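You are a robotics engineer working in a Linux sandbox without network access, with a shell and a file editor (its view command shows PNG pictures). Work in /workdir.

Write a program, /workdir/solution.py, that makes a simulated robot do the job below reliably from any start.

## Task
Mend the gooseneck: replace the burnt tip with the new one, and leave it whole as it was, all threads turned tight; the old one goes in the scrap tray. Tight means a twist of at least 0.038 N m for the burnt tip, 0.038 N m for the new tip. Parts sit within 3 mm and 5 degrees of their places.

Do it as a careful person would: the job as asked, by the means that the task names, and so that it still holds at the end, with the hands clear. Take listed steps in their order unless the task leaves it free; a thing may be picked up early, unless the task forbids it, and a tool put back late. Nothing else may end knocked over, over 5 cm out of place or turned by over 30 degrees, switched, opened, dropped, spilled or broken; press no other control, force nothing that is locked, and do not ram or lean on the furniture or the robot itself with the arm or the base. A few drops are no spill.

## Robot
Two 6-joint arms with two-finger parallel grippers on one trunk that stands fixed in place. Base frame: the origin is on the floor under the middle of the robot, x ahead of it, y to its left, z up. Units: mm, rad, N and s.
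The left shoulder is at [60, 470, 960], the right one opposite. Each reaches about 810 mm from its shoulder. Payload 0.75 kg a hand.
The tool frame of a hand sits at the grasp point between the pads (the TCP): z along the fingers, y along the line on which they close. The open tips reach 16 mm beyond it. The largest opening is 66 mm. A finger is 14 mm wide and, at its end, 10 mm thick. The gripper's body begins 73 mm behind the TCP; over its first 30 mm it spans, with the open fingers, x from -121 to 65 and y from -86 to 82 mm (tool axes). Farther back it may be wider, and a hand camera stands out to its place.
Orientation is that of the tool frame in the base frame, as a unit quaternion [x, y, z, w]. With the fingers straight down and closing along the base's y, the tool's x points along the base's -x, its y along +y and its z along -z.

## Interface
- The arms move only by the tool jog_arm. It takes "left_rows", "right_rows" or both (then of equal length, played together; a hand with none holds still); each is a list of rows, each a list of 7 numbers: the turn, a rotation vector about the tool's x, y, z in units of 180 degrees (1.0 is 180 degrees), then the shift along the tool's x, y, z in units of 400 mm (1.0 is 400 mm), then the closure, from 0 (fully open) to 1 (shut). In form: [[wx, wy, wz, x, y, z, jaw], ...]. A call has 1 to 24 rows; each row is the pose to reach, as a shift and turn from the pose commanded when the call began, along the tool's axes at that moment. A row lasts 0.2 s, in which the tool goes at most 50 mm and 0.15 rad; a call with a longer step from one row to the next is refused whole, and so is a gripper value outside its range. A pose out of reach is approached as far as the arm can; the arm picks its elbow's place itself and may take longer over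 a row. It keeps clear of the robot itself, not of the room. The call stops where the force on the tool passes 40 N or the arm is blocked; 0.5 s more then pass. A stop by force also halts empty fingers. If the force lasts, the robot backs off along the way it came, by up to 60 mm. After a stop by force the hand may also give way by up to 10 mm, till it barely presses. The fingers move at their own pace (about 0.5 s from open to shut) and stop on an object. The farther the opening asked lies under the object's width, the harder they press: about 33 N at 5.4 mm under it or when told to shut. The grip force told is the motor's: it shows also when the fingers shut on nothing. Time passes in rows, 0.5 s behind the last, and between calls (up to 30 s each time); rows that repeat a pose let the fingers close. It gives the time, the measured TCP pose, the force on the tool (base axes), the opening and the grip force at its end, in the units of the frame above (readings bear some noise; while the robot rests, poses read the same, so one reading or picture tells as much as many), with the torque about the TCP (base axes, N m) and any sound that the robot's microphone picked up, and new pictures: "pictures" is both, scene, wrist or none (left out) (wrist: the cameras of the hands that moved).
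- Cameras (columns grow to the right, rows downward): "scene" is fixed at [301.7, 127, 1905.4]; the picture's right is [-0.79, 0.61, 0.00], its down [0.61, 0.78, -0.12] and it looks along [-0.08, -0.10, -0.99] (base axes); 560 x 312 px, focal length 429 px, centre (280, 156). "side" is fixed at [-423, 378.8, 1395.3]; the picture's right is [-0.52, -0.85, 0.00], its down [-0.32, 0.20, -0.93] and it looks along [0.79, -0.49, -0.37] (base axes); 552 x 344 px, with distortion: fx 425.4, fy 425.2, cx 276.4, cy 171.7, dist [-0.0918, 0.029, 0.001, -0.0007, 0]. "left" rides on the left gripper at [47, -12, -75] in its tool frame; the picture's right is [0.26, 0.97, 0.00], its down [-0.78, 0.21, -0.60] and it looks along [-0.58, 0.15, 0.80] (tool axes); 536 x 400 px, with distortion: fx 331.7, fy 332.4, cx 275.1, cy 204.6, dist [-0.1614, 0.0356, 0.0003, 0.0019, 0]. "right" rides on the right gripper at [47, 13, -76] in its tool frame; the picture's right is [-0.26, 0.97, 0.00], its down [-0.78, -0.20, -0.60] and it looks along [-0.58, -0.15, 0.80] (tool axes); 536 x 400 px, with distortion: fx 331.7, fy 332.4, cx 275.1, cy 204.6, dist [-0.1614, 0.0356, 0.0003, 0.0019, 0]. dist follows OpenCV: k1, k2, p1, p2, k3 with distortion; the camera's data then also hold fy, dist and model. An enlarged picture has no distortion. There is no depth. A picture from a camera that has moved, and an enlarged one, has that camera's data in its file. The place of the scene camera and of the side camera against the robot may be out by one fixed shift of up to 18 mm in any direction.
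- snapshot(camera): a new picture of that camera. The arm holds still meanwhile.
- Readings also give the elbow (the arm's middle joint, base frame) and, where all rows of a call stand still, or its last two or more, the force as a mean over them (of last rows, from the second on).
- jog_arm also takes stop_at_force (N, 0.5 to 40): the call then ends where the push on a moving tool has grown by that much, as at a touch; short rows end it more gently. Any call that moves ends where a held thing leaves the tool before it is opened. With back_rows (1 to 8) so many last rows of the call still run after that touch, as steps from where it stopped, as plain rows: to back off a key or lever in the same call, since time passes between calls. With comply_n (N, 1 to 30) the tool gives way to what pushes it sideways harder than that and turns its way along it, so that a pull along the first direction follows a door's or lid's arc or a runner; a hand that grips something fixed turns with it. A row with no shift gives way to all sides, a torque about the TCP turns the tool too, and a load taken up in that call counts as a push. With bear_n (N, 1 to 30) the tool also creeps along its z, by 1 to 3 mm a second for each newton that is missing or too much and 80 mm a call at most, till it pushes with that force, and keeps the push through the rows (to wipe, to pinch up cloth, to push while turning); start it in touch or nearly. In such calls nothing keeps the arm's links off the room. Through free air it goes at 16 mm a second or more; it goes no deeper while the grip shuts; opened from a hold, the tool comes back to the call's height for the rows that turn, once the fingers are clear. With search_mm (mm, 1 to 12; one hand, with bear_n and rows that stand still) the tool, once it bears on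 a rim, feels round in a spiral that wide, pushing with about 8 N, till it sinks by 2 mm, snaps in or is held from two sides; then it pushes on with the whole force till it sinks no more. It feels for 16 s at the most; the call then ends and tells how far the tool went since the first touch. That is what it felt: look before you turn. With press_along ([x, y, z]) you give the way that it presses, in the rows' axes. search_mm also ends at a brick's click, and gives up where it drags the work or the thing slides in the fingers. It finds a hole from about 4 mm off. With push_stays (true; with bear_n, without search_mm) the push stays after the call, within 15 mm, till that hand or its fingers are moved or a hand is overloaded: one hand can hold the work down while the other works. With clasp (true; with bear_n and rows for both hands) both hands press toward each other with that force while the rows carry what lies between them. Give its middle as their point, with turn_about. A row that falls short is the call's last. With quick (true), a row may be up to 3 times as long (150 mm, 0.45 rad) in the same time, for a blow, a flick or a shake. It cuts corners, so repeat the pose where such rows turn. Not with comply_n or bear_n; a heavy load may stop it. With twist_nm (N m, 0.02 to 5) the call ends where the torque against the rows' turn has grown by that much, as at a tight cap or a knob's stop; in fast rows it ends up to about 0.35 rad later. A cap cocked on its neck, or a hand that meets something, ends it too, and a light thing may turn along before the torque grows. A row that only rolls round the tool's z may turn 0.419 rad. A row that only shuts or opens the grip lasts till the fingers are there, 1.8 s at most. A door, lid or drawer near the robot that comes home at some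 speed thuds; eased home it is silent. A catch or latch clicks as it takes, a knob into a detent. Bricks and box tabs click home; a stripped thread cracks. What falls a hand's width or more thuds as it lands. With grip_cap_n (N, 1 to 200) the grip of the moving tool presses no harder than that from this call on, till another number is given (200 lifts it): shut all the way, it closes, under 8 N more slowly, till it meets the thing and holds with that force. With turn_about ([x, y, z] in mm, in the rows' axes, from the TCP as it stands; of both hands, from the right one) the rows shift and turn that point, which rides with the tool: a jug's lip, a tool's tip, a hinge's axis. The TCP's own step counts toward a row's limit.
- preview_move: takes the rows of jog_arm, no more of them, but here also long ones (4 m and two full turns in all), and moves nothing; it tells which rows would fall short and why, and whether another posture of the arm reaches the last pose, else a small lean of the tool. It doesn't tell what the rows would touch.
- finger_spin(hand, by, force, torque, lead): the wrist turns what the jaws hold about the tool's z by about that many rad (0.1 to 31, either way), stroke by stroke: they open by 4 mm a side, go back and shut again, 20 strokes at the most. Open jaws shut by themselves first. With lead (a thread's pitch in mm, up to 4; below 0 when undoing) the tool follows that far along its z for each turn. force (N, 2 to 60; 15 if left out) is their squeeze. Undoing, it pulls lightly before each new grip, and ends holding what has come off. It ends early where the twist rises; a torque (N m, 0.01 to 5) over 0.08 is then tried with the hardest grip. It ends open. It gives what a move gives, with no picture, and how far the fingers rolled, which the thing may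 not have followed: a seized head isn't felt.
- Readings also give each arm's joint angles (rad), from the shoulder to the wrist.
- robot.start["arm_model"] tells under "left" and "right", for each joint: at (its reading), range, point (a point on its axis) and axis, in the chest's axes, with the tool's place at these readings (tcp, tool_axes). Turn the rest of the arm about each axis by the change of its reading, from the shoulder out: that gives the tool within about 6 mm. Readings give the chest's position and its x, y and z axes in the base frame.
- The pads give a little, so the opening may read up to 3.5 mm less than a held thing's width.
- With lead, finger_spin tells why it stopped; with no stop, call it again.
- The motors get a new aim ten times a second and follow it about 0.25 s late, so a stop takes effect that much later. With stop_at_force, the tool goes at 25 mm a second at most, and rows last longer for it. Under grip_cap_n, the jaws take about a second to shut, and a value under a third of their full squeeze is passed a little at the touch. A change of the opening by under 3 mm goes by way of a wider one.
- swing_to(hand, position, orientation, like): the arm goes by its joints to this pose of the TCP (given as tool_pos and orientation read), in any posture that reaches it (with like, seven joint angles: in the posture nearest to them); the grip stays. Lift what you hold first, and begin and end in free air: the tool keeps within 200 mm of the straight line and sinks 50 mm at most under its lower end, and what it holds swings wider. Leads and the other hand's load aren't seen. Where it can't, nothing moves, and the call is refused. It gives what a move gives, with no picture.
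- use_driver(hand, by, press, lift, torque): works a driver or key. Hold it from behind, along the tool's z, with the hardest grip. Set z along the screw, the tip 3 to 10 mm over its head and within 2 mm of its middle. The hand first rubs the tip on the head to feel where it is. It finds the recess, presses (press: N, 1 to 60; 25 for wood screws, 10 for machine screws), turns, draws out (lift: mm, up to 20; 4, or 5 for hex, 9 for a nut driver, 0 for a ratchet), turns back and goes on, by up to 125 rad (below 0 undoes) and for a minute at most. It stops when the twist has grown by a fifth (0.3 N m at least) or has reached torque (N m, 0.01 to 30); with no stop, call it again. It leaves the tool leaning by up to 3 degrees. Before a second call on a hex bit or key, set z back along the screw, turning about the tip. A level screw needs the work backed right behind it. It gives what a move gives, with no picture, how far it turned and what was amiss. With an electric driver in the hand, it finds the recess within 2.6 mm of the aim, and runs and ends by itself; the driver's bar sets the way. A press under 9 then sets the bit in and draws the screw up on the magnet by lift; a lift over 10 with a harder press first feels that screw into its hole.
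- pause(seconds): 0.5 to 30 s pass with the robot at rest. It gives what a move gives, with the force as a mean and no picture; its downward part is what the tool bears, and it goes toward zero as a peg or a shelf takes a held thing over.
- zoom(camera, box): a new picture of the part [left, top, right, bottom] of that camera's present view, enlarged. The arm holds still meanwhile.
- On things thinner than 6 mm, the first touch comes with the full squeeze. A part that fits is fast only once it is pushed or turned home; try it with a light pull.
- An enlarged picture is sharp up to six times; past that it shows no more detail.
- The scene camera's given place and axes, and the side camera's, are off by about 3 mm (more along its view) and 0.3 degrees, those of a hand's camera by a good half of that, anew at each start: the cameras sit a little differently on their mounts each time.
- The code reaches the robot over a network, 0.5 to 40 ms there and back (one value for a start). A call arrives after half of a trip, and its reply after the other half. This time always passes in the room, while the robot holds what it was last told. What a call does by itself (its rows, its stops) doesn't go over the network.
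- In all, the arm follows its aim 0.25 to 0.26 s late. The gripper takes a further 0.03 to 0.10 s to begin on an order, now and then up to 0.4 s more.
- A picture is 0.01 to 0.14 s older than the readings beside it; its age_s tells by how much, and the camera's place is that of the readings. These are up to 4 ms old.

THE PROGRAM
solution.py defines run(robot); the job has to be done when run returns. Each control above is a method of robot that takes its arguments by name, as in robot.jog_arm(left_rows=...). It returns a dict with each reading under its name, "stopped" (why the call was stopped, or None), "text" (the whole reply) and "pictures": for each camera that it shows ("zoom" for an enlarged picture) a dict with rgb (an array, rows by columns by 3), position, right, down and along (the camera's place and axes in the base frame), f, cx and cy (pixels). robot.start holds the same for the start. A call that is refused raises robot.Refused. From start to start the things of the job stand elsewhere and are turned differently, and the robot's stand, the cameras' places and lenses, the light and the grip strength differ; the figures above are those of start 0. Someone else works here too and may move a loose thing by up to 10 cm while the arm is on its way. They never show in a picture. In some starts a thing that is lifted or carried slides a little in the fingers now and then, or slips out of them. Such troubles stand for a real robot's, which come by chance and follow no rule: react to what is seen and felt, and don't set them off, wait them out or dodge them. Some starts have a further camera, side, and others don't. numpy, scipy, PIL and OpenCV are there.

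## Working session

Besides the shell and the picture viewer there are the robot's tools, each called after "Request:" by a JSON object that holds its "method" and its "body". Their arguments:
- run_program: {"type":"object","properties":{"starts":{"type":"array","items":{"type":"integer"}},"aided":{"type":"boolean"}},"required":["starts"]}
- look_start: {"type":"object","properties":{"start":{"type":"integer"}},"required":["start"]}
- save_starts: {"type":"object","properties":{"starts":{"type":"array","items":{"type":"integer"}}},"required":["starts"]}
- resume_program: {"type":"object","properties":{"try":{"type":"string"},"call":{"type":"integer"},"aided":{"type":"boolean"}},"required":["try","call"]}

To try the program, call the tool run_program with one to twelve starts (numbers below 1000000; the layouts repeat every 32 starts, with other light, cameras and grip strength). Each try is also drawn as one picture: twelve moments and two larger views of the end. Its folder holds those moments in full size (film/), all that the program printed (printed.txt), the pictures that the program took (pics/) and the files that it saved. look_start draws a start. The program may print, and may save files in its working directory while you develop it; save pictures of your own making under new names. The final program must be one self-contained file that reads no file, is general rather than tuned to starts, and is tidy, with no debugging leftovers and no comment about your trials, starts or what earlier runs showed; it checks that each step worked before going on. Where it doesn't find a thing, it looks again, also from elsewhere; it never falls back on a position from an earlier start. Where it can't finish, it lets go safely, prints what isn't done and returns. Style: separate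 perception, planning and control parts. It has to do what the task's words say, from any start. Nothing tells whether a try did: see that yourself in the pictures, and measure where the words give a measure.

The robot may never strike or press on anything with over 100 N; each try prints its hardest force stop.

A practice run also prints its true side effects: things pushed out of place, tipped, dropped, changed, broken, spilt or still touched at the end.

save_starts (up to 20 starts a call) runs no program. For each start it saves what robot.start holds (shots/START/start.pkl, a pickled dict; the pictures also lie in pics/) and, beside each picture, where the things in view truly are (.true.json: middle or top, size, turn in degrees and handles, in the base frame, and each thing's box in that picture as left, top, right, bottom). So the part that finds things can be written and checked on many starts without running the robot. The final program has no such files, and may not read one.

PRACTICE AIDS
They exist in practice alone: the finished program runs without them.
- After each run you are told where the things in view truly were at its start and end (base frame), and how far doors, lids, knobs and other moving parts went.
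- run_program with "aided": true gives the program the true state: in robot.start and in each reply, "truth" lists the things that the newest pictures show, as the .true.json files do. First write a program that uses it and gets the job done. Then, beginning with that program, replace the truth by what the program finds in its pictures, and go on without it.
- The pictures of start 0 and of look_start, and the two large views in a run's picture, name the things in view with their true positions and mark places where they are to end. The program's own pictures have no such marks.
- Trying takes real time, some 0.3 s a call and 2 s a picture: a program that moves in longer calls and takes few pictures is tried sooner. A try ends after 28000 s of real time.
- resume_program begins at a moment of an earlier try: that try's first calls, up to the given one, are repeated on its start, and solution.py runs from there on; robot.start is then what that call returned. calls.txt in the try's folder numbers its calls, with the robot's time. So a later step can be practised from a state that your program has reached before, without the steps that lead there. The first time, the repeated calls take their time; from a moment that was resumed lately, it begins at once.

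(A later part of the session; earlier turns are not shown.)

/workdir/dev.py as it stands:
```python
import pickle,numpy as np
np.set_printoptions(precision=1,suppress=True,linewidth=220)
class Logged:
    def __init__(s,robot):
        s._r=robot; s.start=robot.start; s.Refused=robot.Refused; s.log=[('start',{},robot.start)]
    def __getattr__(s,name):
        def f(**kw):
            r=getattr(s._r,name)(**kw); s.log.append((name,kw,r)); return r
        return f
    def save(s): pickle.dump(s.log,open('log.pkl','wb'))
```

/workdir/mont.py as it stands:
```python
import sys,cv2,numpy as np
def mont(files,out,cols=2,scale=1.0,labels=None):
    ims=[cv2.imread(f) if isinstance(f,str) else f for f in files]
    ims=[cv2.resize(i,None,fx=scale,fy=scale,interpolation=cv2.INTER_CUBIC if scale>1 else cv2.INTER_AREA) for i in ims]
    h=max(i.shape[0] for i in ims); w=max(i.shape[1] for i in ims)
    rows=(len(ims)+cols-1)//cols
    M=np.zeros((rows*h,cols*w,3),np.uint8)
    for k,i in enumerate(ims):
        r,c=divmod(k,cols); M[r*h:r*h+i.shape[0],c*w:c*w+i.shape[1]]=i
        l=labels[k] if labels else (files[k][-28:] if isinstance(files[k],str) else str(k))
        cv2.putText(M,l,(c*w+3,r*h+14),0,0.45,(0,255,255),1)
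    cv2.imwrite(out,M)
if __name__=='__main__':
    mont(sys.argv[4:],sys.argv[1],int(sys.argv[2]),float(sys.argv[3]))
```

```bash
cd /workdir; ls runs/054_start445/pics | grep png | tr '\n' ' '; echo; awk '{printf "%s:%s:%s ", $1,$2,$4}' runs/054_start445/calls.txt | tr ' ' '\n' | grep -E 'zoom|snap' | tr '\n' ' '
```

```text
000_left.png 000_right.png 000_scene.png 000_side.png 004_zoom.png 005_zoom.png 006_zoom.png 007_zoom.png 011_left.png 015_left.png 016_zoom.png 020_left.png 021_zoom.png 025_left.png 026_zoom.png 030_left.png 031_zoom.png 036_left.png 037_zoom.png 041_left.png 047_left.png 048_zoom.png 054_left.png 055_zoom.png 060_left.png 061_zoom.png 073_left.png 077_left.png 094_left.png 106_left.png 122_left.png 137_left.png 145_left.png 146_zoom.png 152_left.png 153_zoom.png 161_left.png 162_zoom.png 165_left.png 166_zoom.png 173_left.png 174_zoom.png 178_left.png 193_left.png 194_zoom.png 198_left.png 199_zoom.png 208_left.png 209_zoom.png 212_left.png 223_left.png 224_zoom.png 228_left.png 229_zoom.png 243_left.png 259_left.png 272_left.png 287_left.png 305_left.png 306_zoom.png 309_left.png 310_zoom.png 315_left.png 316_zoom.png 324_left.png 325_zoom.png 331_left.png 332_zoom.png 336_left.png 344_left.png 345_zoom.png 353_left.png 354_zoom.png 363_left.png 364_zoom.png 376_left.png 377_zoom.png 380_left.png 381_zoom.png 
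3:8.1:zoom 4:8.1:zoom 5:8.2:zoom 6:8.2:zoom 9:20.9:snapshot 12:30.9:snapshot 13:32.6:zoom 16:37.2:snapshot 17:39.3:zoom 20:45.0:snapshot 21:46.2:zoom 24:52.8:snapshot 25:54.3:zoom 29:85.8:snapshot 30:86.1:zoom 33:89.7:snapshot 38:95.8:snapshot 39:95.9:zoom 43:122.8:snapshot 44:122.9:zoom 48:128.8:snapshot 49:129.0:zoom 59:146.2:snapshot 63:150.6:snapshot 77:171.3:snapshot 88:187.2:snapshot 102:207.4:snapshot 115:226.1:snapshot 123:236.9:snapshot 124:237.1:zoom 128:254.4:snapshot 129:254.6:zoom 136:267.3:snapshot 137:268.9:zoom 140:274.6:snapshot 141:276.4:zoom 147:298.0:snapshot 148:298.2:zoom 152:303.2:snapshot 165:325.8:snapshot 166:325.9:zoom 170:331.5:snapshot 171:331.8:zoom 179:343.6:snapshot 180:343.8:zoom 183:347.0:snapshot 193:363.8:snapshot 194:363.9:zoom 198:368.9:snapshot 199:369.0:zoom 212:388.9:snapshot 227:406.2:snapshot 240:420.6:snapshot 254:436.4:snapshot 271:456.1:snapshot 272:457.7:zoom 275:462.8:snapshot 276:464.4:zoom 280:481.4:snapshot 281:483.5:zoom 288:502.3:snapshot 289:502.5:zoom 295:520.1:snapshot 296:520.2:zoom 300:525.1:snapshot 307:537.0:snapshot 308:537.2:zoom 316:549.5:snapshot 317:549.6:zoom 325:560.5:snapshot 326:560.7:zoom 338:577.7:snapshot 339:580.8:zoom 342:586.1:snapshot 343:588.6:zoom 
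```

```bash
cd /workdir; P=runs/054_start445/pics; python3 mont.py v/m445.png 4 0.6 $P/054_left.png $P/055_zoom.png $P/060_left.png $P/061_zoom.png $P/315_left.png $P/316_zoom.png $P/324_left.png $P/325_zoom.png $P/331_left.png $P/332_zoom.png $P/336_left.png $P/345_zoom.png; for r in 054_start441 053_start424 053_start432 054_start438; do echo $r; ls runs/$r/pics | grep png | tr '\n' ' '; echo; done
```

```text
054_start441
000_left.png 000_right.png 000_scene.png 000_side.png 004_zoom.png 005_zoom.png 006_zoom.png 007_zoom.png 011_right.png 015_right.png 016_zoom.png 020_right.png 021_zoom.png 026_right.png 027_zoom.png 031_right.png 032_zoom.png 039_right.png 040_zoom.png 045_right.png 056_right.png 057_zoom.png 062_right.png 063_zoom.png 067_right.png 068_zoom.png 078_right.png 082_right.png 096_right.png 109_right.png 120_right.png 131_right.png 140_right.png 141_zoom.png 147_right.png 148_zoom.png 156_right.png 157_zoom.png 161_right.png 162_zoom.png 167_left.png 173_left.png 174_zoom.png 177_left.png 188_left.png 189_zoom.png 194_left.png 195_zoom.png 209_right.png 210_zoom.png 214_right.png 225_right.png 226_zoom.png 229_right.png 230_zoom.png 244_right.png 259_right.png 276_right.png 289_right.png 304_right.png 305_zoom.png 308_right.png 309_zoom.png 314_right.png 315_zoom.png 321_right.png 322_zoom.png 325_right.png 335_right.png 336_zoom.png 340_right.png 341_zoom.png 348_right.png 349_zoom.png 362_right.png 363_zoom.png 367_right.png 368_zoom.png 
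053_start424
000_left.png 000_right.png 000_scene.png 000_side.png 004_zoom.png 005_zoom.png 006_zoom.png 007_zoom.png 011_left.png 015_left.png 016_zoom.png 020_left.png 021_zoom.png 027_left.png 028_zoom.png 035_left.png 036_zoom.png 043_left.png 044_zoom.png 048_left.png 061_left.png 062_zoom.png 067_left.png 068_zoom.png 072_left.png 073_zoom.png 084_left.png 088_left.png 110_left.png 127_left.png 142_left.png 159_left.png 171_left.png 172_zoom.png 177_left.png 178_zoom.png 187_left.png 188_zoom.png 191_left.png 192_zoom.png 199_left.png 200_zoom.png 203_left.png 216_left.png 217_zoom.png 221_left.png 222_zoom.png 240_left.png 257_left.png 277_left.png 295_left.png 312_left.png 313_zoom.png 316_left.png 317_zoom.png 322_left.png 323_zoom.png 329_left.png 330_zoom.png 334_left.png 342_left.png 343_zoom.png 347_left.png 348_zoom.png 355_left.png 356_zoom.png 371_left.png 372_zoom.png 375_left.png 376_zoom.png 
053_start432
000_left.png 000_right.png 000_scene.png 000_side.png 004_zoom.png 005_zoom.png 006_zoom.png 007_zoom.png 011_right.png 015_right.png 016_zoom.png 020_right.png 021_zoom.png 025_right.png 026_zoom.png 030_right.png 031_zoom.png 036_right.png 037_zoom.png 041_right.png 049_right.png 050_zoom.png 056_right.png 057_zoom.png 061_right.png 062_zoom.png 076_right.png 079_right.png 097_right.png 112_right.png 127_right.png 143_right.png 155_right.png 156_zoom.png 161_right.png 162_zoom.png 165_right.png 166_zoom.png 176_left.png 182_left.png 183_zoom.png 186_left.png 198_left.png 199_zoom.png 207_left.png 208_zoom.png 211_left.png 212_zoom.png 218_right.png 219_zoom.png 224_right.png 235_right.png 236_zoom.png 239_right.png 240_zoom.png 255_right.png 274_right.png 292_right.png 308_right.png 327_right.png 328_zoom.png 331_right.png 332_zoom.png 337_right.png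 338_zoom.png 345_right.png 346_zoom.png 350_right.png 357_right.png 358_zoom.png 363_right.png 364_zoom.png 369_right.png 370_zoom.png 382_right.png 383_zoom.png 387_right.png 388_zoom.png 
054_start438
000_left.png 000_right.png 000_scene.png 000_side.png 004_zoom.png 005_zoom.png 006_zoom.png 007_zoom.png 011_right.png 015_right.png 016_zoom.png 020_right.png 021_zoom.png 028_right.png 029_zoom.png 034_right.png 035_zoom.png 042_right.png 043_zoom.png 046_right.png 052_right.png 053_zoom.png 059_right.png 060_zoom.png 064_right.png 065_zoom.png 080_right.png 083_right.png 095_right.png 107_right.png 118_right.png 131_right.png 140_right.png 141_zoom.png 146_right.png 147_zoom.png 155_right.png 156_zoom.png 159_right.png 160_zoom.png 165_right.png 166_zoom.png 171_zoom.png 172_zoom.png 173_zoom.png 174_zoom.png 177_right.png 178_zoom.png 182_right.png 183_zoom.png 188_right.png 189_zoom.png 193_right.png 201_right.png 202_zoom.png 206_right.png 207_zoom.png 216_right.png 217_zoom.png 221_right.png 231_right.png 232_zoom.png 235_right.png 236_zoom.png 248_right.png 249_zoom.png 253_right.png 261_right.png 262_zoom.png 267_right.png 268_zoom.png 280_right.png 296_right.png 312_right.png 325_right.png 342_right.png 343_zoom.png 346_right.png 347_zoom.png 351_right.png 352_zoom.png 356_right.png 365_right.png 366_zoom.png 371_right.png 372_zoom.png 376_right.png 377_zoom.png 389_right.png 390_zoom.png 394_right.png 395_zoom.png 
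```

View /workdir/v/m445.png

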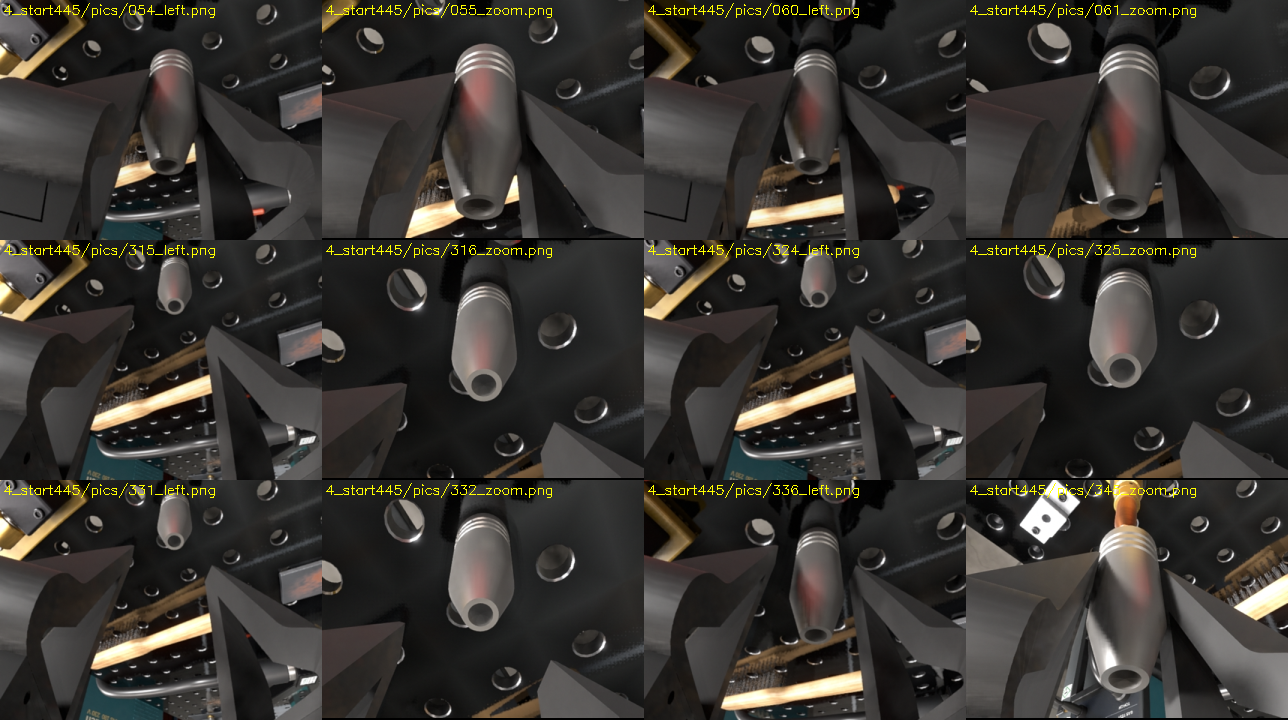

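```bash
cd /workdir; cat src/d_edges.py src/e_things.py
```

```text
# ======================================================================================================
# Perception: fitting outlines to edges
# ======================================================================================================

class Edges:
    """Colour gradients of a view."""

    def __init__(self, view, blur=0.8):
        tones = cv2.GaussianBlur(np.sqrt(view.rgb + 4) * 16, (0, 0), blur)
        self.dx, self.dy = cv2.Sobel(tones, cv2.CV_32F, 1, 0) / 8, cv2.Sobel(tones, cv2.CV_32F, 0, 1) / 8
        self.dx, self.dy = self.dx * view.clear[..., None], self.dy * view.clear[..., None]
        xx, yy, xy = ((a * b).mean(-1) for a, b in ((self.dx, self.dx), (self.dy, self.dy), (self.dx, self.dy)))
        self.direction = np.dstack([xx - yy, 2 * xy]) / (xx + yy + (4 / blur) ** 2)[..., None]

    def agreement(self, pixels, normals):
        """From 1 where a clear edge lies across the normal to -1 where one lies along it."""
        x, y = normals[..., 0], normals[..., 1]
        return (sample(self.direction, pixels) * np.stack([x * x - y * y, 2 * x * y], -1)).sum(-1)

    def profile(self, pixels, normals, steps):
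        """Strength of edges that lie across the normals, at the given steps along them."""
        at = pixels[:, None] + steps[:, None] * normals[:, None]
        dx, dy = sample(self.dx, at), sample(self.dy, at)
        nx, ny = normals[:, None, :1], normals[:, None, 1:]
        crossing = np.sqrt(((dx * nx + dy * ny) ** 2).mean(-1))
        return np.maximum(crossing - np.sqrt(((dx * ny - dy * nx) ** 2).mean(-1)), 0)

    def nearest(self, pixels, normals, span):
        """Offset of the likeliest edge within span pixels of each point, and its weight."""
        steps = np.linspace(-span, span, max(13, int(4 * span) + 1))
        profile = self.profile(pixels, normals, steps)
        inner = profile[:, 1:-1]
        merit = inner / (inner.max(1, keepdims=True) + 2) * np.exp(-(steps[1:-1] / span) ** 2)
        return best_peak(profile, steps, merit)


def finger_edges(opening):
    """Points and tangents of those edges of the two fingers that the hand camera sees."""
    outer, inner, flank = np.array([[0.182, 0.484, -1], [0.184, 0.113, -1], [-0.409, 0.113, -1]])
    a, b, c, d = np.array([[8.47, -0.09, 15.8], [-1.27, -0.27, 15.33], [8.55, 1.36, 15.82], [2.09, 1.77, -1.74]])
    lines = [(c, c + 28 * outer), (a, a + 34 * inner), (a, b), (b, b + 40 * flank),
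             (d, d + 20 * inner), (d, d + 24 * flank)]
    runs = [np.linspace(p, q, int(np.linalg.norm(q - p)) + 2)[1:-1] for p, q in lines]
    points = np.concatenate(runs) + [0, opening / 2, 0]
    tangents = np.concatenate([unit(np.gradient(run, axis=0)) for run in runs])
    return np.r_[points, points * [1, -1, 1]], np.r_[tangents, tangents * [1, -1, 1]]


def find_mount(view, rough, opening):
    """The hand camera's pose in the tool frame, from how it sees the open fingers."""
    points, tangents = finger_edges(opening)
    edges = Edges(view)
    pixels, normals = across(view, points, tangents, rough)
    slopes = np.array([((view.project(points, moved(rough, step)) - pixels) * normals).sum(1) for step in np.eye(3)])
    profile = edges.profile(pixels, normals, np.arange(-40, 40.1, 0.5))[::2]
    shifts = mesh(np.arange(-6, 6.1, 0.25), np.arange(-6, 6.1, 0.25), np.arange(-7, 7.1, 0.5)).reshape(-1, 3)
    shifts = shifts @ rough[:3, :3].T
    index = np.clip(np.rint((shifts @ slopes[:, ::2] + 40) * 2).astype(np.int16), 0, profile.shape[1] - 1)
    mount = moved(rough, shifts[(profile / (profile + 3))[np.arange(len(profile)), index].mean(1).argmax()])
    for span in (3, 2, 2):
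        pixels, normals = across(view, points, tangents, mount)
        offset, weight = edges.nearest(pixels, normals, span)
        fit = least_squares(lambda x: weight * (((view.project(points, moved(mount, x)) - pixels) * normals).sum(1)
                                                - offset), np.zeros(3), loss="cauchy", f_scale=0.4)
        mount = moved(mount, fit.x)
    return mount
# ======================================================================================================
# Perception: finding things
# ======================================================================================================

def tints(view):
    """Logarithms of red over green and of green over blue, and the brightness of red."""
    rgb = cv2.GaussianBlur(view.rgb, (0, 0), 0.6)
    log = np.log(rgb + 8)
    return log[..., 0] - log[..., 1], log[..., 1] - log[..., 2], rgb[..., 0]


def yellow(view):
    warm, green, _ = tints(view)
    return ramp(green, 0.25, 0.38) * ramp(green - 1.6 * warm, 0, 0.12)


def red(view):
    warm, green, bright = tints(view)
    return ramp(warm, 0.28, 0.42) * ramp(0.45 * warm - green, 0, 0.1) * ramp(bright, 45, 75)


def copper(view):
    warm, green, bright = tints(view)
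    return ramp(warm, 0.24, 0.42) * ramp(green - 0.4 * warm, 0, 0.12) * ramp(bright, 30, 70)


def soot(view):
    warm, green, bright = tints(view)
    brown = ramp(warm, 0.1, 0.18) * ramp(green - 0.2 * warm, -0.03, 0.03) * ramp(green, 0.32, 0.22)
    return brown * ramp(bright, 160, 115)


def steel(view):
    warm, green, bright = tints(view)
    return ramp(np.hypot(warm, green), 0.3, 0.15) * ramp(bright, 45, 80) * ramp(bright, 254, 235)


def changes(view, earlier):
    """How clearly each pixel of a fixed camera's view differs from an earlier one."""
    now, then = (np.log(cv2.GaussianBlur(each.rgb, (0, 0), 1.0) + 20) for each in (view, earlier))
    return ramp(abs(now - then - np.median(now - then, (0, 1))).max(2), 0.1, 0.3)


def evidence(view, image, points, height):
    """For a body of this height over each point: 1 where the image shows it, -0.3 where not, 0 where hidden."""
    ends = [view.project(points + rise * UP) for rise in {0.0, height}]
    return np.min([(1.3 * sample(image, pixels) - 0.3) * sample(view.clear, pixels) for pixels in ends], 0)


def inside(frame, size):
    return apply(frame, grid(spread(size[0] / 2 - 5, 3), spread(size[1] / 2 - 5, 3)))


def find_box(view, image, near, reach, size, height, least_share):
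    """The level frame at the height of near in which a box covers the image's bright patch; None without one."""
    yaw = 0.0
    for step, turns in ((4.0, spread(np.pi / 2, 0.087)), (1.0, spread(0.1, 0.0125))):
        area = Area.around(near, reach + max(size), step)
        flat = evidence(view, image, area.points(near[2]), height)
        cells = mesh(*[spread(0.8 * max(size), step)] * 2)
        options = []
        for angle in yaw + turns:
            outside = (abs(cells @ about(2, angle)[:2, :2]) - size / 2).max(-1)
            kernel = ramp(outside, step / 2, -step / 2) - ramp(outside, 0, step) * (outside < 12)
            score = cv2.filter2D(flat, -1, kernel, borderType=cv2.BORDER_CONSTANT)
            options.append((score.max(), angle, area.place(*np.unravel_index(score.argmax(), score.shape))))
        _, yaw, place = max(options, key=lambda option: option[0])
        near, reach = np.r_[place, near[2]], 0.0
    frame = pose(about(2, yaw), near)
    return frame if evidence(view, image, inside(frame, size), height).clip(0).mean() > least_share else None


def find_plate(view, table, near, reach):
    """A frame at the middle of the gooseneck's yellow plate, either way round; None if it is not seen."""
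    return find_box(view, yellow(view), np.r_[near[:2], table.z + PLATE_MIDDLE[2]], reach, PLATE_SIZE, 0.0, 0.33)


def find_gooseneck(view, table, near, reach):
    """The gooseneck's frame, from its plate and the dark clamp on it; None if it is not seen."""
    plate, image = find_plate(view, table, near, reach), yellow(view)
    if plate is None:
        return None
    frames = [plate @ pose(about(2, angle)) @ pose(position=-PLATE_MIDDLE) for angle in (0, np.pi)]
    clamp = CLAMP_TOP + grid(spread(18, 3), spread(18, 3))
    return min(frames, key=lambda T: sample(image, view.project(apply(T, clamp))).mean())


def find_tray(view, table, near, reach):
    """The frame on the table under the middle of the red tray; None if it is not seen."""
    return find_box(view, red(view), np.r_[near[:2], table.z], reach, TRAY_SIZE, TRAY_HEIGHT, 0.5)


def tray_share(view, frame):
    return evidence(view, red(view), inside(frame, TRAY_SIZE), TRAY_HEIGHT).mean()


def shows_tray(view, frame):
    """Whether enough of the tray is seen in this frame, and nothing speaks against it."""
    votes = evidence(view, red(view), inside(frame, TRAY_SIZE), TRAY_HEIGHT)
    hits, misses = (votes > 0.3).mean(), (votes < -0.2).mean()
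    return hits > 0.15 and misses < 0.2 * hits


class Chart:
    """What the views so far show of the table round the gooseneck: bare squares between holes, and clutter."""

    def __init__(self, table, middle):
        self.table, self.middle = table, middle
        self.squares = table.at(np.round(table.in_pitches(middle)) + grid(spread(7, 1), spread(7, 1))[:, :2] + 0.5)
        self.bare = np.zeros(len(self.squares), bool)
        self.area = Area.around(middle, 450, 2.0)
        self.charted = np.linalg.norm(self.area.points(middle[2]) - middle, axis=-1) < 130
        self.clutter = []              # frames and sizes of boxes

    @property
    def bare_squares(self):
        return self.squares[self.bare]

    def add_squares(self, view):
        """Notes the squares that show holes in at least three corners and nothing between them."""
        table, area = self.table, Area.around(self.middle, 420, 1.0)

        def values(image, offsets):
            points = self.squares[:, None] + offsets @ about(2, table.yaw).T
            return sample(image.astype(np.float32), area.cells(points))

        corners, offsets = grid(*[[-HOLE_PITCH / 2, HOLE_PITCH / 2]] * 2), grid(spread(25, 2.5), spread(25, 2.5))
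        between = offsets[np.linalg.norm(offsets[:, None] - corners, axis=2).min(1) > 18]
        holes = (values(ndimage.maximum_filter(hole_likeness(view, table, area), 5), corners) > 0.2).sum(1)
        flat, seen = view.plan(log_grey(view), area, table.z)
        busy = np.percentile(values(np.hypot(*np.gradient(cv2.GaussianBlur(flat, (0, 0), 1.5))), between), 97, axis=1)
        self.bare |= (holes >= 3) & (busy < 0.05) & (values(seen, offsets).min(1) > 0)

    def add_clutter(self, view):
        """Notes larger coloured things other than plate and tray, where no earlier view has shown the table well."""
        area, height = self.area, self.table.z + 30
        warm, green, bright = tints(view)
        image = ramp(np.hypot(warm, green), 0.15, 0.25) * ramp(bright, 90, 130) * (1 - yellow(view)) * (1 - red(view))
        flat, seen = view.plan(image, area, height)
        seen &= unit(area.points(height) - view.eye)[..., 2] < -0.5
        patches = ndimage.binary_opening((flat > 0.5) & seen, np.ones((7, 7))) & ~self.charted
        washed_out = ndimage.binary_opening(view.plan(bright, area, height)[0] > 240, np.ones((5, 5)))
        self.charted |= ndimage.binary_erosion(seen & ~washed_out, iterations=8)
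        for outline in cv2.findContours(patches.astype(np.uint8), cv2.RETR_EXTERNAL, cv2.CHAIN_APPROX_SIMPLE)[0]:
            if cv2.contourArea(outline) > 200:
                (column, row), size, angle = cv2.minAreaRect(outline)
                frame = pose(about(2, np.radians(angle)), np.r_[area.place(row, column), self.table.z])
                self.clutter.append((frame, area.step * np.array(size)))


@dataclass
class Fit:
    frame: np.ndarray
    share: float                       # of the outline on which edges were found


def best(fits):
    return max(fits, key=lambda fit: fit.share)


HEADINGS = [level(angle) for angle in np.radians(range(0, 360, 15))]
FREE_AXES = [UP, *HEADINGS]        # of a part that stands or lies on flat ground
PROPPED_AXES = [np.cos(slope) * heading + np.sin(slope) * UP
                for slope in np.radians([-62, -44, -29, -15, 15, 29, 44, 62]) for heading in HEADINGS]


class RoundFinder:
    """Finds a round part in a few views that share one frame of reference."""

    def __init__(self, views, shape, colour):
        self.views, self.shape = views, shape
        self.colours = [colour(view) * view.clear for view in views]
        self.known_edges = {}

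    def edges(self, view, blur):
        blur = round(max(blur, 0.75) * 4) / 4
        if (view, blur) not in self.known_edges:
            self.known_edges[view, blur] = Edges(view, blur)
        return self.known_edges[view, blur]

    def search(self, frames, shifts, blur):
        """Each frame under the shift that suits outline and colour best, with a score; the best first."""
        options = []
        for frame in frames:
            score, middle = 0, self.shape.middle(frame)
            for view, colour in zip(self.views, self.colours):
                points, tangents = (a[::2] for a in self.shape.outline(frame, view.eye))
                edges, normals = self.edges(view, blur * view.scale(middle)), across(view, points, tangents)[1]
                score += edges.agreement(view.project(points + shifts[:, None]), normals).mean(1)
                inner = (points[::2] + 0.4 * middle) / 1.4
                score += 0.5 * sample(colour, view.project(inner + shifts[:, None])).mean(1)
            options.append((score.max() / len(self.views), moved(frame, shifts[score.argmax()])))
        return sorted(options, key=lambda option: -option[0])

    def fit(self, frame, axes, doubt, spans=(1.2, 1.2, 0.8, 0.5, 0.5)):
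        """Fits the frame to the edges; doubt is how far it may shift along the axes and turn about them."""
        basis, doubt = pose(axes, self.shape.middle(frame)), np.array(doubt)

        def change(x):
            return basis @ pose(turn(x[3:] * doubt[3:]), x[:3] * doubt[:3]) @ inverse(basis)

        def misfit(x):
            return np.concatenate([weight * ((view.project(apply(change(x), points)) * normals).sum(1) - aim)
                                   for view, points, normals, aim, weight in found] + [0.3 * x])

        x = np.zeros(6)
        for span in spans:
            found, hits = [], []
            for view in self.views:
                scale = view.scale(basis[:3, 3])
                points, tangents = self.shape.outline(change(x) @ frame, view.eye)
                shown = view.shows(points)
                pixels, normals = across(view, points[shown], tangents[shown])
                edges = self.edges(view, 0.25 * span * scale)
                offset, weight = edges.nearest(pixels, normals, max(span * scale, 1.5))
                found.append((view, apply(inverse(change(x)), points[shown]), normals,
                              (pixels * normals).sum(1) + offset, weight / scale / span))
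                hit = (weight > 0.4) & (abs(offset) < max(0.25 * scale, 0.6))
                hits.append(hit.sum() / max(len(hit), 0.7 * len(points)))
            x = least_squares(misfit, x, loss="cauchy", f_scale=0.25).x
        return Fit(change(x) @ frame, np.mean(hits))

    def coloured(self, frame):
        """How much the part, if it is in this frame, shows its own colour."""
        points = apply(frame, grid(0, 0, np.linspace(0.3, 0.9, 9) * self.shape.length))
        points = (points[:, None] + grid(*[spread(0.25, 0.25) * self.shape.width] * 2) @ frame[:3, :3].T).reshape(-1, 3)
        return max(sample(colour, view.project(points)).mean() for view, colour in zip(self.views, self.colours))

    def proves(self, fit):
        return fit.share > 0.56 and self.coloured(fit.frame) > 0.3

    def swivels(self, frame, axis, reach, step=0.087):
        """The frame turned by several angles about an axis through the part's middle."""
        middle = pose(position=self.shape.middle(frame))
        return [middle @ pose(turn(angle * axis)) @ inverse(middle) @ frame for angle in spread(reach, step)]

    def resting(self, middle, ground, axes=FREE_AXES):
        """Frames along the axes that touch the ground and have their middle on the first view's ray to a point."""
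        view, frames = self.views[0], []
        for axis in axes:
            frame = axis_frame(-self.shape.length / 2 * axis, axis)
            height = ground - self.shape.surface(frame)[:, 2].min()
            frames.append(moved(frame, view.on_plane(view.project(middle), height)[0]))
        return frames

    def seeds(self, table, near, reach):
        """Points just over the table where the first view shows a blob of the part's colour, the clearest first."""
        area, height = Area.around(near, reach, 1.5), table.z + self.shape.width / 2
        flat = self.views[0].plan(self.colours[0], area, height)[0]
        blur = 0.3 * self.shape.width / area.step
        blobs = cv2.GaussianBlur(flat, (0, 0), blur) - 0.8 * cv2.GaussianBlur(flat, (0, 0), 4 * blur)
        return area.points(height)[peaks(blobs, 5 * blur, 0.08)]

    def candidates(self, table, near, reach, accept):
        """Middles of the likeliest places in the first view, the best first."""
        steps = spread(self.shape.length / 4, self.shape.length / 24)
        options = [self.search(self.resting(seed, table.z), grid(steps, steps), 0.8)[0]
                   for seed in islice(filter(accept, self.seeds(table, near, reach)), 12)]
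        return [self.shape.middle(frame) for score, frame in sorted(options, key=lambda o: -o[0]) if score > 0.3]

    def loose(self, middle, table):
        """The part where it stands or lies near a point, or else is propped on something; from two views."""
        seeds = [seed for seed in self.seeds(table, middle, 40)[:2] if np.linalg.norm((seed - middle)[:2]) > 6]
        fit = self.closest([frame for seed in [middle, *seeds] for frame in self.resting(seed, table.z)])
        if fit.share > 0.7 or self.coloured(fit.frame) < 0.2:
            return fit
        propped = self.closest(self.resting(self.shape.middle(fit.frame), table.z, PROPPED_AXES))
        return best([fit, propped, self.closest([moved(propped.frame, -4 * UP)])])

    def closest(self, frames):
        """The best fit that starts from rough guesses."""
        coarse, fine, doubt = spread(10, 2), spread(2.4, 0.8), [3, 3, 3, 0.1, 0.1, 0.1]
        rough = self.search(frames, grid(coarse, coarse, [0, 4, 8]), 1.0)
        frames = [swivelled for _, frame in rough[:5] for turned in self.swivels(frame, UP, 0.09)
                  for swivelled in self.swivels(turned, turned[:3, 1], 0.12, 0.12)]
        starts = self.search(frames, grid(fine, fine, fine), 0.5)
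        fit = best(self.fit(frame, np.eye(3), doubt) for _, frame in starts[:4])
        end_for_end = pose(about(1, np.pi), self.shape.length * UP)
        along = grid(0, 0, spread(12, 0.5)) @ fit.frame[:3, :3].T
        starts = self.search([fit.frame, fit.frame @ end_for_end], along, 0.5)
        return best([fit] + [self.fit(frame, np.eye(3), doubt) for _, frame in starts])

    def upright(self, frame, reach, heights):
        """The part standing, or else askew, within a reach of a frame and at one of these heights over it."""
        shifts, doubt = grid(*[spread(reach, 1)] * 2), [3, 3, 1, 0.03, 0.03, 0.0]
        starts = self.search([moved(frame, height * UP) for height in heights], shifts, 0.6)
        fit = best(self.fit(start, np.eye(3), doubt) for _, start in starts[:4])
        if self.proves(fit):
            return fit
        askew = [tilted for _, start in starts[:6] for leaning in self.swivels(start, start[:3, 0], 0.12, 0.06)
                 for tilted in self.swivels(leaning, start[:3, 1], 0.12, 0.06)]
        return best(self.fit(start, np.eye(3), doubt) for _, start in self.search(askew, shifts, 0.6)[:4])

    def nearby(self, frame):
        """The part on the same ground as in a frame and close to it, from one view."""
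        swivel = 0.0 if lean_of(frame) < 0.5 else 0.2
        starts = self.search(self.swivels(frame, UP, swivel), grid(spread(7, 0.7), spread(7, 0.7)), 0.5)
        return best(self.fit(start, np.eye(3), [3, 3, 0, 0, 0, swivel / 2]) for _, start in starts[:2])

    def held(self, frame, axes):
        """The part between the pads, whose normal is the second of the axes; as in the frame unless it has slid."""
        kept = self.fit(frame, axes, [0.4, 0.2, 0.7, 0.005, 0.01, 0.005], (0.8, 0.5, 0.5))
        along = self.search([frame], grid(0, 0, spread(14, 0.4)) @ frame[:3, :3].T, 0.3)[0][1]
        slid = self.fit(along, axes, [0.4, 0.2, 1.5, 0.005, 0.01, 0.005], (0.8, 0.5, 0.5))
        shifts = grid(spread(6, 0.5), 0, spread(12, 0.5)) @ axes.T
        starts = self.search(self.swivels(frame, axes[:, 1], 0.4, 0.05), shifts, 0.3)
        turned = best(self.fit(start, axes, [3, 0.2, 3, 0.01, 0.1, 0.01], (0.8, 0.5, 0.5)) for _, start in starts[:4])
        return max((kept, 0.12), (slid, 0.08), (turned, 0.0), key=lambda option: option[0].share + option[1])[0]
```

```bash
cd /workdir; cat devrun.py; cat old/stub.py
```

```text
import sys; sys.path.insert(0,'/workdir')
import sol,pickle,time,traceback,io,cv2
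from sol import *
from dev import Logged
np.set_printoptions(precision=1,suppress=True,linewidth=220)
OUT=[]; S={}; CAP=int(open('/workdir/cap.txt').read())
def say(*a): OUT.append('%3d %5.1f '%(len(S['robot'].log)-1,S.get('clock',0))+' '.join(map(str,a)))
def fr(F): return 'None' if F is None else '%s ax%s'%(F[:3,3]-S.get('G',0),F[:3,2]*57.3)
def wrap(cls,name,after=None,before=None):
    f=getattr(cls,name)
    def g(self,*a,**k):
        b=before(self,*a,**k) if before else None
        r=f(self,*a,**k)
        if after: after(self,r,b,*a,**k)
        return r
    setattr(cls,name,g)
def rd(h,r,b,reply):
    S['clock']=reply['clock']
    if len(S['robot'].log)>CAP: raise KeyboardInterrupt('dev cap')
    if reply.get('heard') or reply.get('stopped'): say('!!',reply.get('heard'),reply.get('stopped'))
wrap(Hand,'read',rd)
def lk(h,v,b):
    d=h.tool[:3,3]-b[:3,3]
    if not v.aligned or np.linalg.norm(d)>0.7: say('look',h.side[0],v.aligned,getattr(v,'quality',(0,0))[:2],d,'z%.0f'%(h.tool[2,3]-h.table.z))
wrap(Hand,'look',lk,lambda h:h.tool)
wrap(Hand,'settle',lambda h,r,b,goal,**k:say('settle',len(S['robot'].log)-b,h.tool[:3,3]-goal[:3,3],'F',h.force) if len(S['robot'].log)>b else None,lambda h,*a,**k:len(S['robot'].log))
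LAG=[]
def rl(h,r,b,a):
    LAG.append('%d/%.2f'%((a-h.reading[5])*1e3,h.torque[2]))
    if abs(a)>2.8 or r>0.07: say('roll',' '.join(LAG),'at',h.tool[:3,3]-S['G'],'F',h.force); LAG.clear()
wrap(Hand,'roll',rl)
wrap(Hand,'release',lambda h,r,b,**k:say('release',b and fr(b.frame),'F',h.force),lambda h,**k:h.held)
wrap(Handler,'shut_on',lambda s,r,b,h,p:say('shut',p.name,h.opening,'hold',h.hold[:3,3],h.hold[:3,2]*57.3))
wrap(Handler,'pick',None,lambda s,h,p,st:say('pick',h.side,p.name,fr(p.frame),'lean %.0f cost %.1f'%(180-57.3*lean_of(st.tool),st.cost),st.joints))
FIT=[]
def ft(f,r,b,*a):
    FIT.append((r.share,f.views,f.shape,r.frame,f))
wrap(RoundFinder,'fit',ft)
def shot(tag):
    if not FIT: return 0
    q,vs,shape,F,fd=max(FIT,key=lambda x:x[0]); FIT.clear()
    for k,v in enumerate(vs):
        im=v.rgb[...,::-1].astype(np.uint8).copy(); P=shape.outline(F,v.eye)[0]
        for p in v.project(P[v.shows(P)]): cv2.circle(im,(int(p[0]*16),int(p[1]*16)),12,(0,255,0),-1,cv2.LINE_AA,4)
        cv2.imwrite('f%03d_%s%d.jpg'%(len(S['robot'].log)-1,tag,k),im)
    return '%.2f/%.2f'%(q,fd.coloured(F))
wrap(Scout,'check_hold',lambda s,r,b,h:say('hold q',shot('hold'),h.hold[:3,3],h.hold[:3,2]*57.3,'foot',(h.tool@h.hold)[:3,3]-S['G']))
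wrap(Scout,'confirm',lambda s,r,b,h,p:say('confirm',r,shot('conf'),p.frame[:3,3]-b[:3,3]),lambda s,h,p:p.frame)
wrap(Scout,'measure',lambda s,r,b,p,m,**k:say('measure',p.name,m-S['G'],r,shot('meas'),r and fr(p.frame)))
def nk(s,r,b,h,p,**k):
    if 'G' not in S: S['G']=np.r_[p.frame[:2,3],s.table.z]; say('G',S['G'],'scene',s.room.gooseneck[:3,3],'table',s.table.z)
    say('neck',p.name,r,shot('neck'),fr(p.frame))
wrap(Scout,'find_on_neck',nk)
wrap(Scout,'check_tray',lambda s,r,b,v:say('TRAY MOVED',fr(s.room.tray)) if s.room.tray is not b else None,lambda s,v:s.room.tray)
wrap(Scout,'find_tray',lambda s,r,b,*a:say('tray',fr(s.room.tray),'squares',len(s.room.chart.bare_squares),'clutter',len(s.room.chart.clutter)))
wrap(Job,'is_free',lambda j,r,b,f:say('free',r,'%.1f'%(j.hand.tool[2,3]-b[0]),[round(x[2][j.hand.side+'_wrist_force'][2]) for x in S['robot'].log[b[1]:]]),lambda j,f:(j.hand.tool[2,3],len(S['robot'].log)))
wrap(Job,'push',lambda j,r,b,t,f:say('push',j.hand.tool[:3,3]-t[:3,3],j.hand.force,j.hand.snapped))
wrap(Job,'succeeds',None,lambda j,n,st:say('==',st.__name__,'real %.0f'%(time.time()-S['t0'])))
def pr(*a):
    say('PRINT',*a); print(*a)
    if sys.exc_info()[0] and sys.exc_info()[0] not in (Mishap,Trouble): OUT.append(traceback.format_exc()[-900:])
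sol.print=pr
def run(robot):
    S.clear(); OUT.clear(); S['robot']=robot=Logged(robot); S['t0']=time.time()
    try: sol.run(robot)
    except BaseException: OUT.append(traceback.format_exc()); print(traceback.format_exc()[-700:])
    say('real %.0f cpu %.0f'%(time.time()-S['t0'],time.process_time()))
    robot.save(); open('trace.txt','w').write('\n'.join(OUT)+'\n')
# ---- records for offline work on the fitter
REC=[]
def pc(h,v,b,picture,sides=(-1,1)): v.src=dict(picture=picture,tool=h.tool,opening=h.opening,mount=h.mount,sides=sides,T=v.T,gains=h.gains)
wrap(Hand,'picture',pc)
def rec(kind,part,views,**k):
    tr={}
    for n,kw,rep in S['robot'].log[-6:]:
        for t in rep.get('truth') or []: tr[t['name']]=t
    REC.append(dict(kind=kind,part=part.name,views=[v.src for v in views],truth=tr,call=len(S['robot'].log)-1,**k))
LAST=[]
def fi(f,r,b,views,*a):
    if all(hasattr(v,'src') for v in views): LAST.append(views)
wrap(RoundFinder,'__init__',fi)
def recwrap(name,kind,getpart,before):
    def bf(s,*a,**k): LAST.clear(); return before(s,*a,**k)
    def af(s,r,b,*a,**k):
        for vs in LAST: rec(kind,getpart(*a),vs,table=s.table,G=s.room.gooseneck,result=r,**b)
    wrap(Scout,name,af,bf)
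recwrap('check_hold','hold',lambda h:h.held,lambda s,h:dict(hold=h.hold))
recwrap('confirm','confirm',lambda h,p:p,lambda s,h,p:dict(frame=p.frame))
recwrap('measure','measure',lambda p,m:p,lambda s,p,m,**k:dict(middle=m))
recwrap('find_on_neck','neck',lambda h,p:p,lambda s,h,p,reach=3,**k:dict(reach=reach))
_run=run
def run(robot):
    REC.clear(); _run(robot); pickle.dump(REC,open('rec.pkl','wb'))

# ---- test of the recovery code: the harness itself opens the fingers in the middle of a carry
import os,zlib
if os.path.exists('/workdir/drops.flag'):
    _travel=Scout.travel
    def travel(self,hand,joints):
        if 'rng' not in S:
            S['rng']=np.random.default_rng(zlib.crc32(self.robot.start['pictures']['scene']['rgb'].tobytes())); S['carry']=0
            S['when']=set(S['rng'].choice(4,2,replace=False))
        if hand.held and np.linalg.norm(hand.pose_at(joints)[:3,3]-hand.tool[:3,3])>50:
            if not S.get('skip',{}).get(hand.held.name+S['step']):
                S.setdefault('skip',{})[hand.held.name+S['step']]=1; S['carry']+=1
                if S['carry']-1 in S['when']:
                    path=Planner(hand,self.room).route(joints,hand.held.shape.surface(hand.hold,step=8.0))
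                    hand.follow(path[:int(S['rng'].integers(len(path)))+1]); part=hand.held
                    say('DROP',part.name,fr(hand.tool@hand.hold)); hand.held=None; hand.grip(part.shape.width+5); hand.held=part; hand.grip(0)
        return _travel(self,hand,joints)
    Scout.travel=travel
    wrap(Job,'succeeds',None,lambda j,n,st:S.update(step=n))

# ---- test of the recovery code: the harness lets the nozzle go over the tray
if os.path.exists('/workdir/tray.flag'):
    _travel2=Scout.travel
    def travel2(self,hand,joints):
        if hand.held and hand.held.name=='nozzle' and not S.get('dropped'):
            S['dropped']=1; rng=np.random.default_rng(zlib.crc32(self.robot.start['pictures']['scene']['rgb'].tobytes())); part=hand.held
            spot=apply(self.room.tray,[rng.uniform(-35,35),rng.uniform(-22,22),48])
            axis=unit(np.r_[rng.normal(0,0.3,2),1])
            stop=Planner(hand,self.room).place(part,hand.hold,[(k,axis_frame(spot,about(2,k)@axis)) for k in range(6)])
            if stop:
                _travel2(self,hand,stop.joints); hand.slide(stop.tool)
                say('DROP',part.name,fr(hand.tool@hand.hold)); hand.held=None; hand.grip(part.shape.width+25); hand.slide(stop.hover); hand.held=part; hand.grip(0)
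        return _travel2(self,hand,joints)
    Scout.travel=travel2
import sys; sys.path.insert(0,'/workdir')
from devrun import run
```

```bash
cd /workdir; cp old/stub.py solution.py; ls *.flag 2>/dev/null; cat cap.txt
```

```text
800
```

Request:
{"method": "run_program", "body": {"starts": [445,441,424,432,438,431,426], "aided": true}}

```text
start 445: the program ran to its end; ended at 614 s after 362 calls; force stops 0; side effects: none; picture: runs/055_start445/film.png
truly, at the start (base frame, mm): new tip middle [449.0, -74.0, 868.0], turned -12.0 degrees; push-on nozzle middle [350.0, 0.0, 975.0], turned -90.0 degrees; burnt tip middle [350.0, 0.0, 986.0], turned -90.0 degrees; scrap top [326.0, 190.0, 854.0], turned -109.0 degrees; scrap tray middle [326.0, 190.0, 862.0], turned -109.0 degrees; wire brush middle [560.0, 50.0, 870.0], turned -85.0 degrees; steel test strip middle [575.0, 300.0, 853.0], turned -95.0 degrees
truly, at the end (base frame, mm): new tip middle [350.0, 0.0, 986.0], turned -111.0 degrees; push-on nozzle middle [350.0, 0.0, 975.0], turned -79.0 degrees; burnt tip middle [322.0, 175.0, 859.0], turned 37.0 degrees; scrap top [326.0, 190.0, 854.0], turned -109.0 degrees; scrap tray middle [326.0, 190.0, 862.0], turned -109.0 degrees; steel test strip middle [580.0, 460.0, 853.0], turned -87.0 degrees; steel test strip middle [575.0, 300.0, 853.0], turned -95.0 degrees
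truly, parts that move: torch trigger slides from 0 (shut) to 3 (open) mm: -0 at the start, -0 to -0 on the way, -0 at the end
The gooseneck is mended.

start 441: the program ran to its end; ended at 547 s after 324 calls; force stops 0; side effects: none; picture: runs/055_start441/film.png
truly, at the start (base frame, mm): new tip middle [339.0, 89.0, 868.0], turned 155.0 degrees; push-on nozzle middle [350.0, -50.0, 975.0], turned -90.0 degrees; burnt tip middle [350.0, -50.0, 986.0], turned -90.0 degrees; scrap top [446.0, 92.0, 854.0], turned -81.0 degrees; scrap tray middle [446.0, 92.0, 862.0], turned -81.0 degrees; wire brush middle [560.0, 0.0, 870.0], turned -85.0 degrees
truly, at the end (base frame, mm): new tip middle [350.0, -50.0, 986.0], turned -74.0 degrees; push-on nozzle middle [350.0, -50.0, 975.0], turned -90.0 degrees; burnt tip middle [449.0, 81.0, 859.0], turned -11.0 degrees; scrap top [446.0, 92.0, 854.0], turned -81.0 degrees; steel test strip middle [580.0, 410.0, 853.0], turned -87.0 degrees
truly, parts that move: torch trigger slides from 0 (shut) to 3 (open) mm: -0 at the start, -0 to -0 on the way, -0 at the end
The gooseneck is mended.

start 424: the program ran to its end; ended at 524 s after 315 calls; force stops 0; side effects: none; picture: runs/055_start424/film.png
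truly, at the start (base frame, mm): new tip middle [347.0, -25.0, 868.0], turned -117.0 degrees; push-on nozzle middle [400.0, 50.0, 975.0], turned -90.0 degrees; scrap top [511.0, 195.0, 854.0], turned -78.0 degrees; scrap tray middle [511.0, 195.0, 862.0], turned -78.0 degrees
truly, at the end (base frame, mm): new tip middle [400.0, 50.0, 986.0], turned 74.0 degrees; push-on nozzle middle [400.0, 50.0, 975.0], turned -89.0 degrees; burnt tip middle [499.0, 187.0, 859.0], turned -114.0 degrees; scrap top [511.0, 195.0, 854.0], turned -78.0 degrees
truly, parts that move: torch trigger slides from 0 (shut) to 3 (open) mm: -0 at the start, -0 to -0 on the way, -0 at the end
The gooseneck is mended.

start 432: the program ran to its end; ended at 581 s after 342 calls; force stops 0; side effects: none; picture: runs/055_start432/film.png
truly, at the start (base frame, mm): new tip middle [502.0, -118.0, 868.0], turned 87.0 degrees; push-on nozzle middle [400.0, -50.0, 975.0], turned -90.0 degrees; burnt tip middle [400.0, -50.0, 986.0], turned -90.0 degrees; scrap top [444.0, 160.0, 854.0], turned -66.0 degrees; scrap tray middle [444.0, 160.0, 862.0], turned -66.0 degrees
truly, at the end (base frame, mm): new tip middle [400.0, -50.0, 986.0], turned -104.0 degrees; push-on nozzle middle [400.0, -50.0, 975.0], turned -90.0 degrees; burnt tip middle [447.0, 154.0, 859.0], turned 46.0 degrees; scrap top [444.0, 160.0, 854.0], turned -66.0 degrees
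truly, parts that move: torch trigger slides from 0 (shut) to 3 (open) mm: -0 at the start, -0 to -0 on the way, -0 at the end
The gooseneck is mended.

start 438: the program ran to its end; ended at 633 s after 360 calls; force stops 0; side effects: none; picture: runs/055_start438/film.png
truly, at the start (base frame, mm): new tip middle [403.0, -113.0, 855.0], turned -81.0 degrees; push-on nozzle middle [350.0, -100.0, 975.0], turned -90.0 degrees; burnt tip middle [350.0, -100.0, 986.0], turned -90.0 degrees; scrap top [328.0, 138.0, 854.0], turned -57.0 degrees; scrap tray middle [328.0, 138.0, 862.0], turned -57.0 degrees; wire brush middle [560.0, -50.0, 870.0], turned -85.0 degrees; steel test strip middle [575.0, 200.0, 853.0], turned -95.0 degrees
truly, at the end (base frame, mm): new tip middle [350.0, -100.0, 986.0], turned -106.0 degrees; push-on nozzle middle [350.0, -100.0, 975.0], turned -90.0 degrees; burnt tip middle [320.0, 130.0, 859.0], turned -36.0 degrees; scrap top [328.0, 138.0, 854.0], turned -57.0 degrees; steel test strip middle [580.0, 360.0, 853.0], turned -87.0 degrees
truly, parts that move: torch trigger slides from 0 (shut) to 3 (open) mm: -0 at the start, -0 to -0 on the way, -0 at the end
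Mishap in scrapping the burnt tip: the burnt tip is not seen in the tray.
The gooseneck is mended.

start 431: the program ran to its end; ended at 446 s after 275 calls; force stops 0; side effects: none; picture: runs/055_start431/film.png
truly, at the start (base frame, mm): new tip middle [430.0, -173.0, 868.0], turned 29.0 degrees; push-on nozzle middle [350.0, -100.0, 975.0], turned -90.0 degrees; burnt tip middle [350.0, -100.0, 986.0], turned -90.0 degrees; scrap top [423.0, 102.0, 854.0], turned -65.0 degrees; scrap tray middle [423.0, 102.0, 862.0], turned -65.0 degrees; wire brush middle [560.0, -50.0, 870.0], turned -85.0 degrees; steel test strip middle [575.0, 200.0, 853.0], turned -95.0 degrees
truly, at the end (base frame, mm): new tip middle [350.0, -100.0, 986.0], turned -147.0 degrees; push-on nozzle middle [350.0, -100.0, 975.0], turned -76.0 degrees; burnt tip middle [423.0, 96.0, 859.0], turned 5.0 degrees; scrap top [423.0, 102.0, 854.0], turned -65.0 degrees; steel test strip middle [580.0, 360.0, 853.0], turned -87.0 degrees
truly, parts that move: torch trigger slides from 0 (shut) to 3 (open) mm: -0 at the start, -0 to -0 on the way, -0 at the end
The gooseneck is mended.

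start 426: the program ran to its end; ended at 635 s after 371 calls; force stops 0; side effects: none; picture: runs/055_start426/film.png
truly, at the start (base frame, mm): new tip middle [370.0, -218.0, 876.0], turned 111.0 degrees; push-on nozzle middle [400.0, -250.0, 975.0], turned -90.0 degrees; scrap top [464.0, -40.0, 854.0], turned -94.0 degrees
truly, at the end (base frame, mm): new tip middle [400.0, -250.0, 986.0], turned -65.0 degrees; push-on nozzle middle [400.0, -250.0, 975.0], turned -90.0 degrees; burnt tip middle [458.0, -51.0, 859.0], turned -48.0 degrees; scrap top [464.0, -40.0, 854.0], turned -94.0 degrees
truly, parts that move: torch trigger slides from 0 (shut) to 3 (open) mm: -0 at the start, -0 to -0 on the way, -0 at the end
Mishap in screwing the new tip in: the new tip has been moved.
The gooseneck is mended.
```

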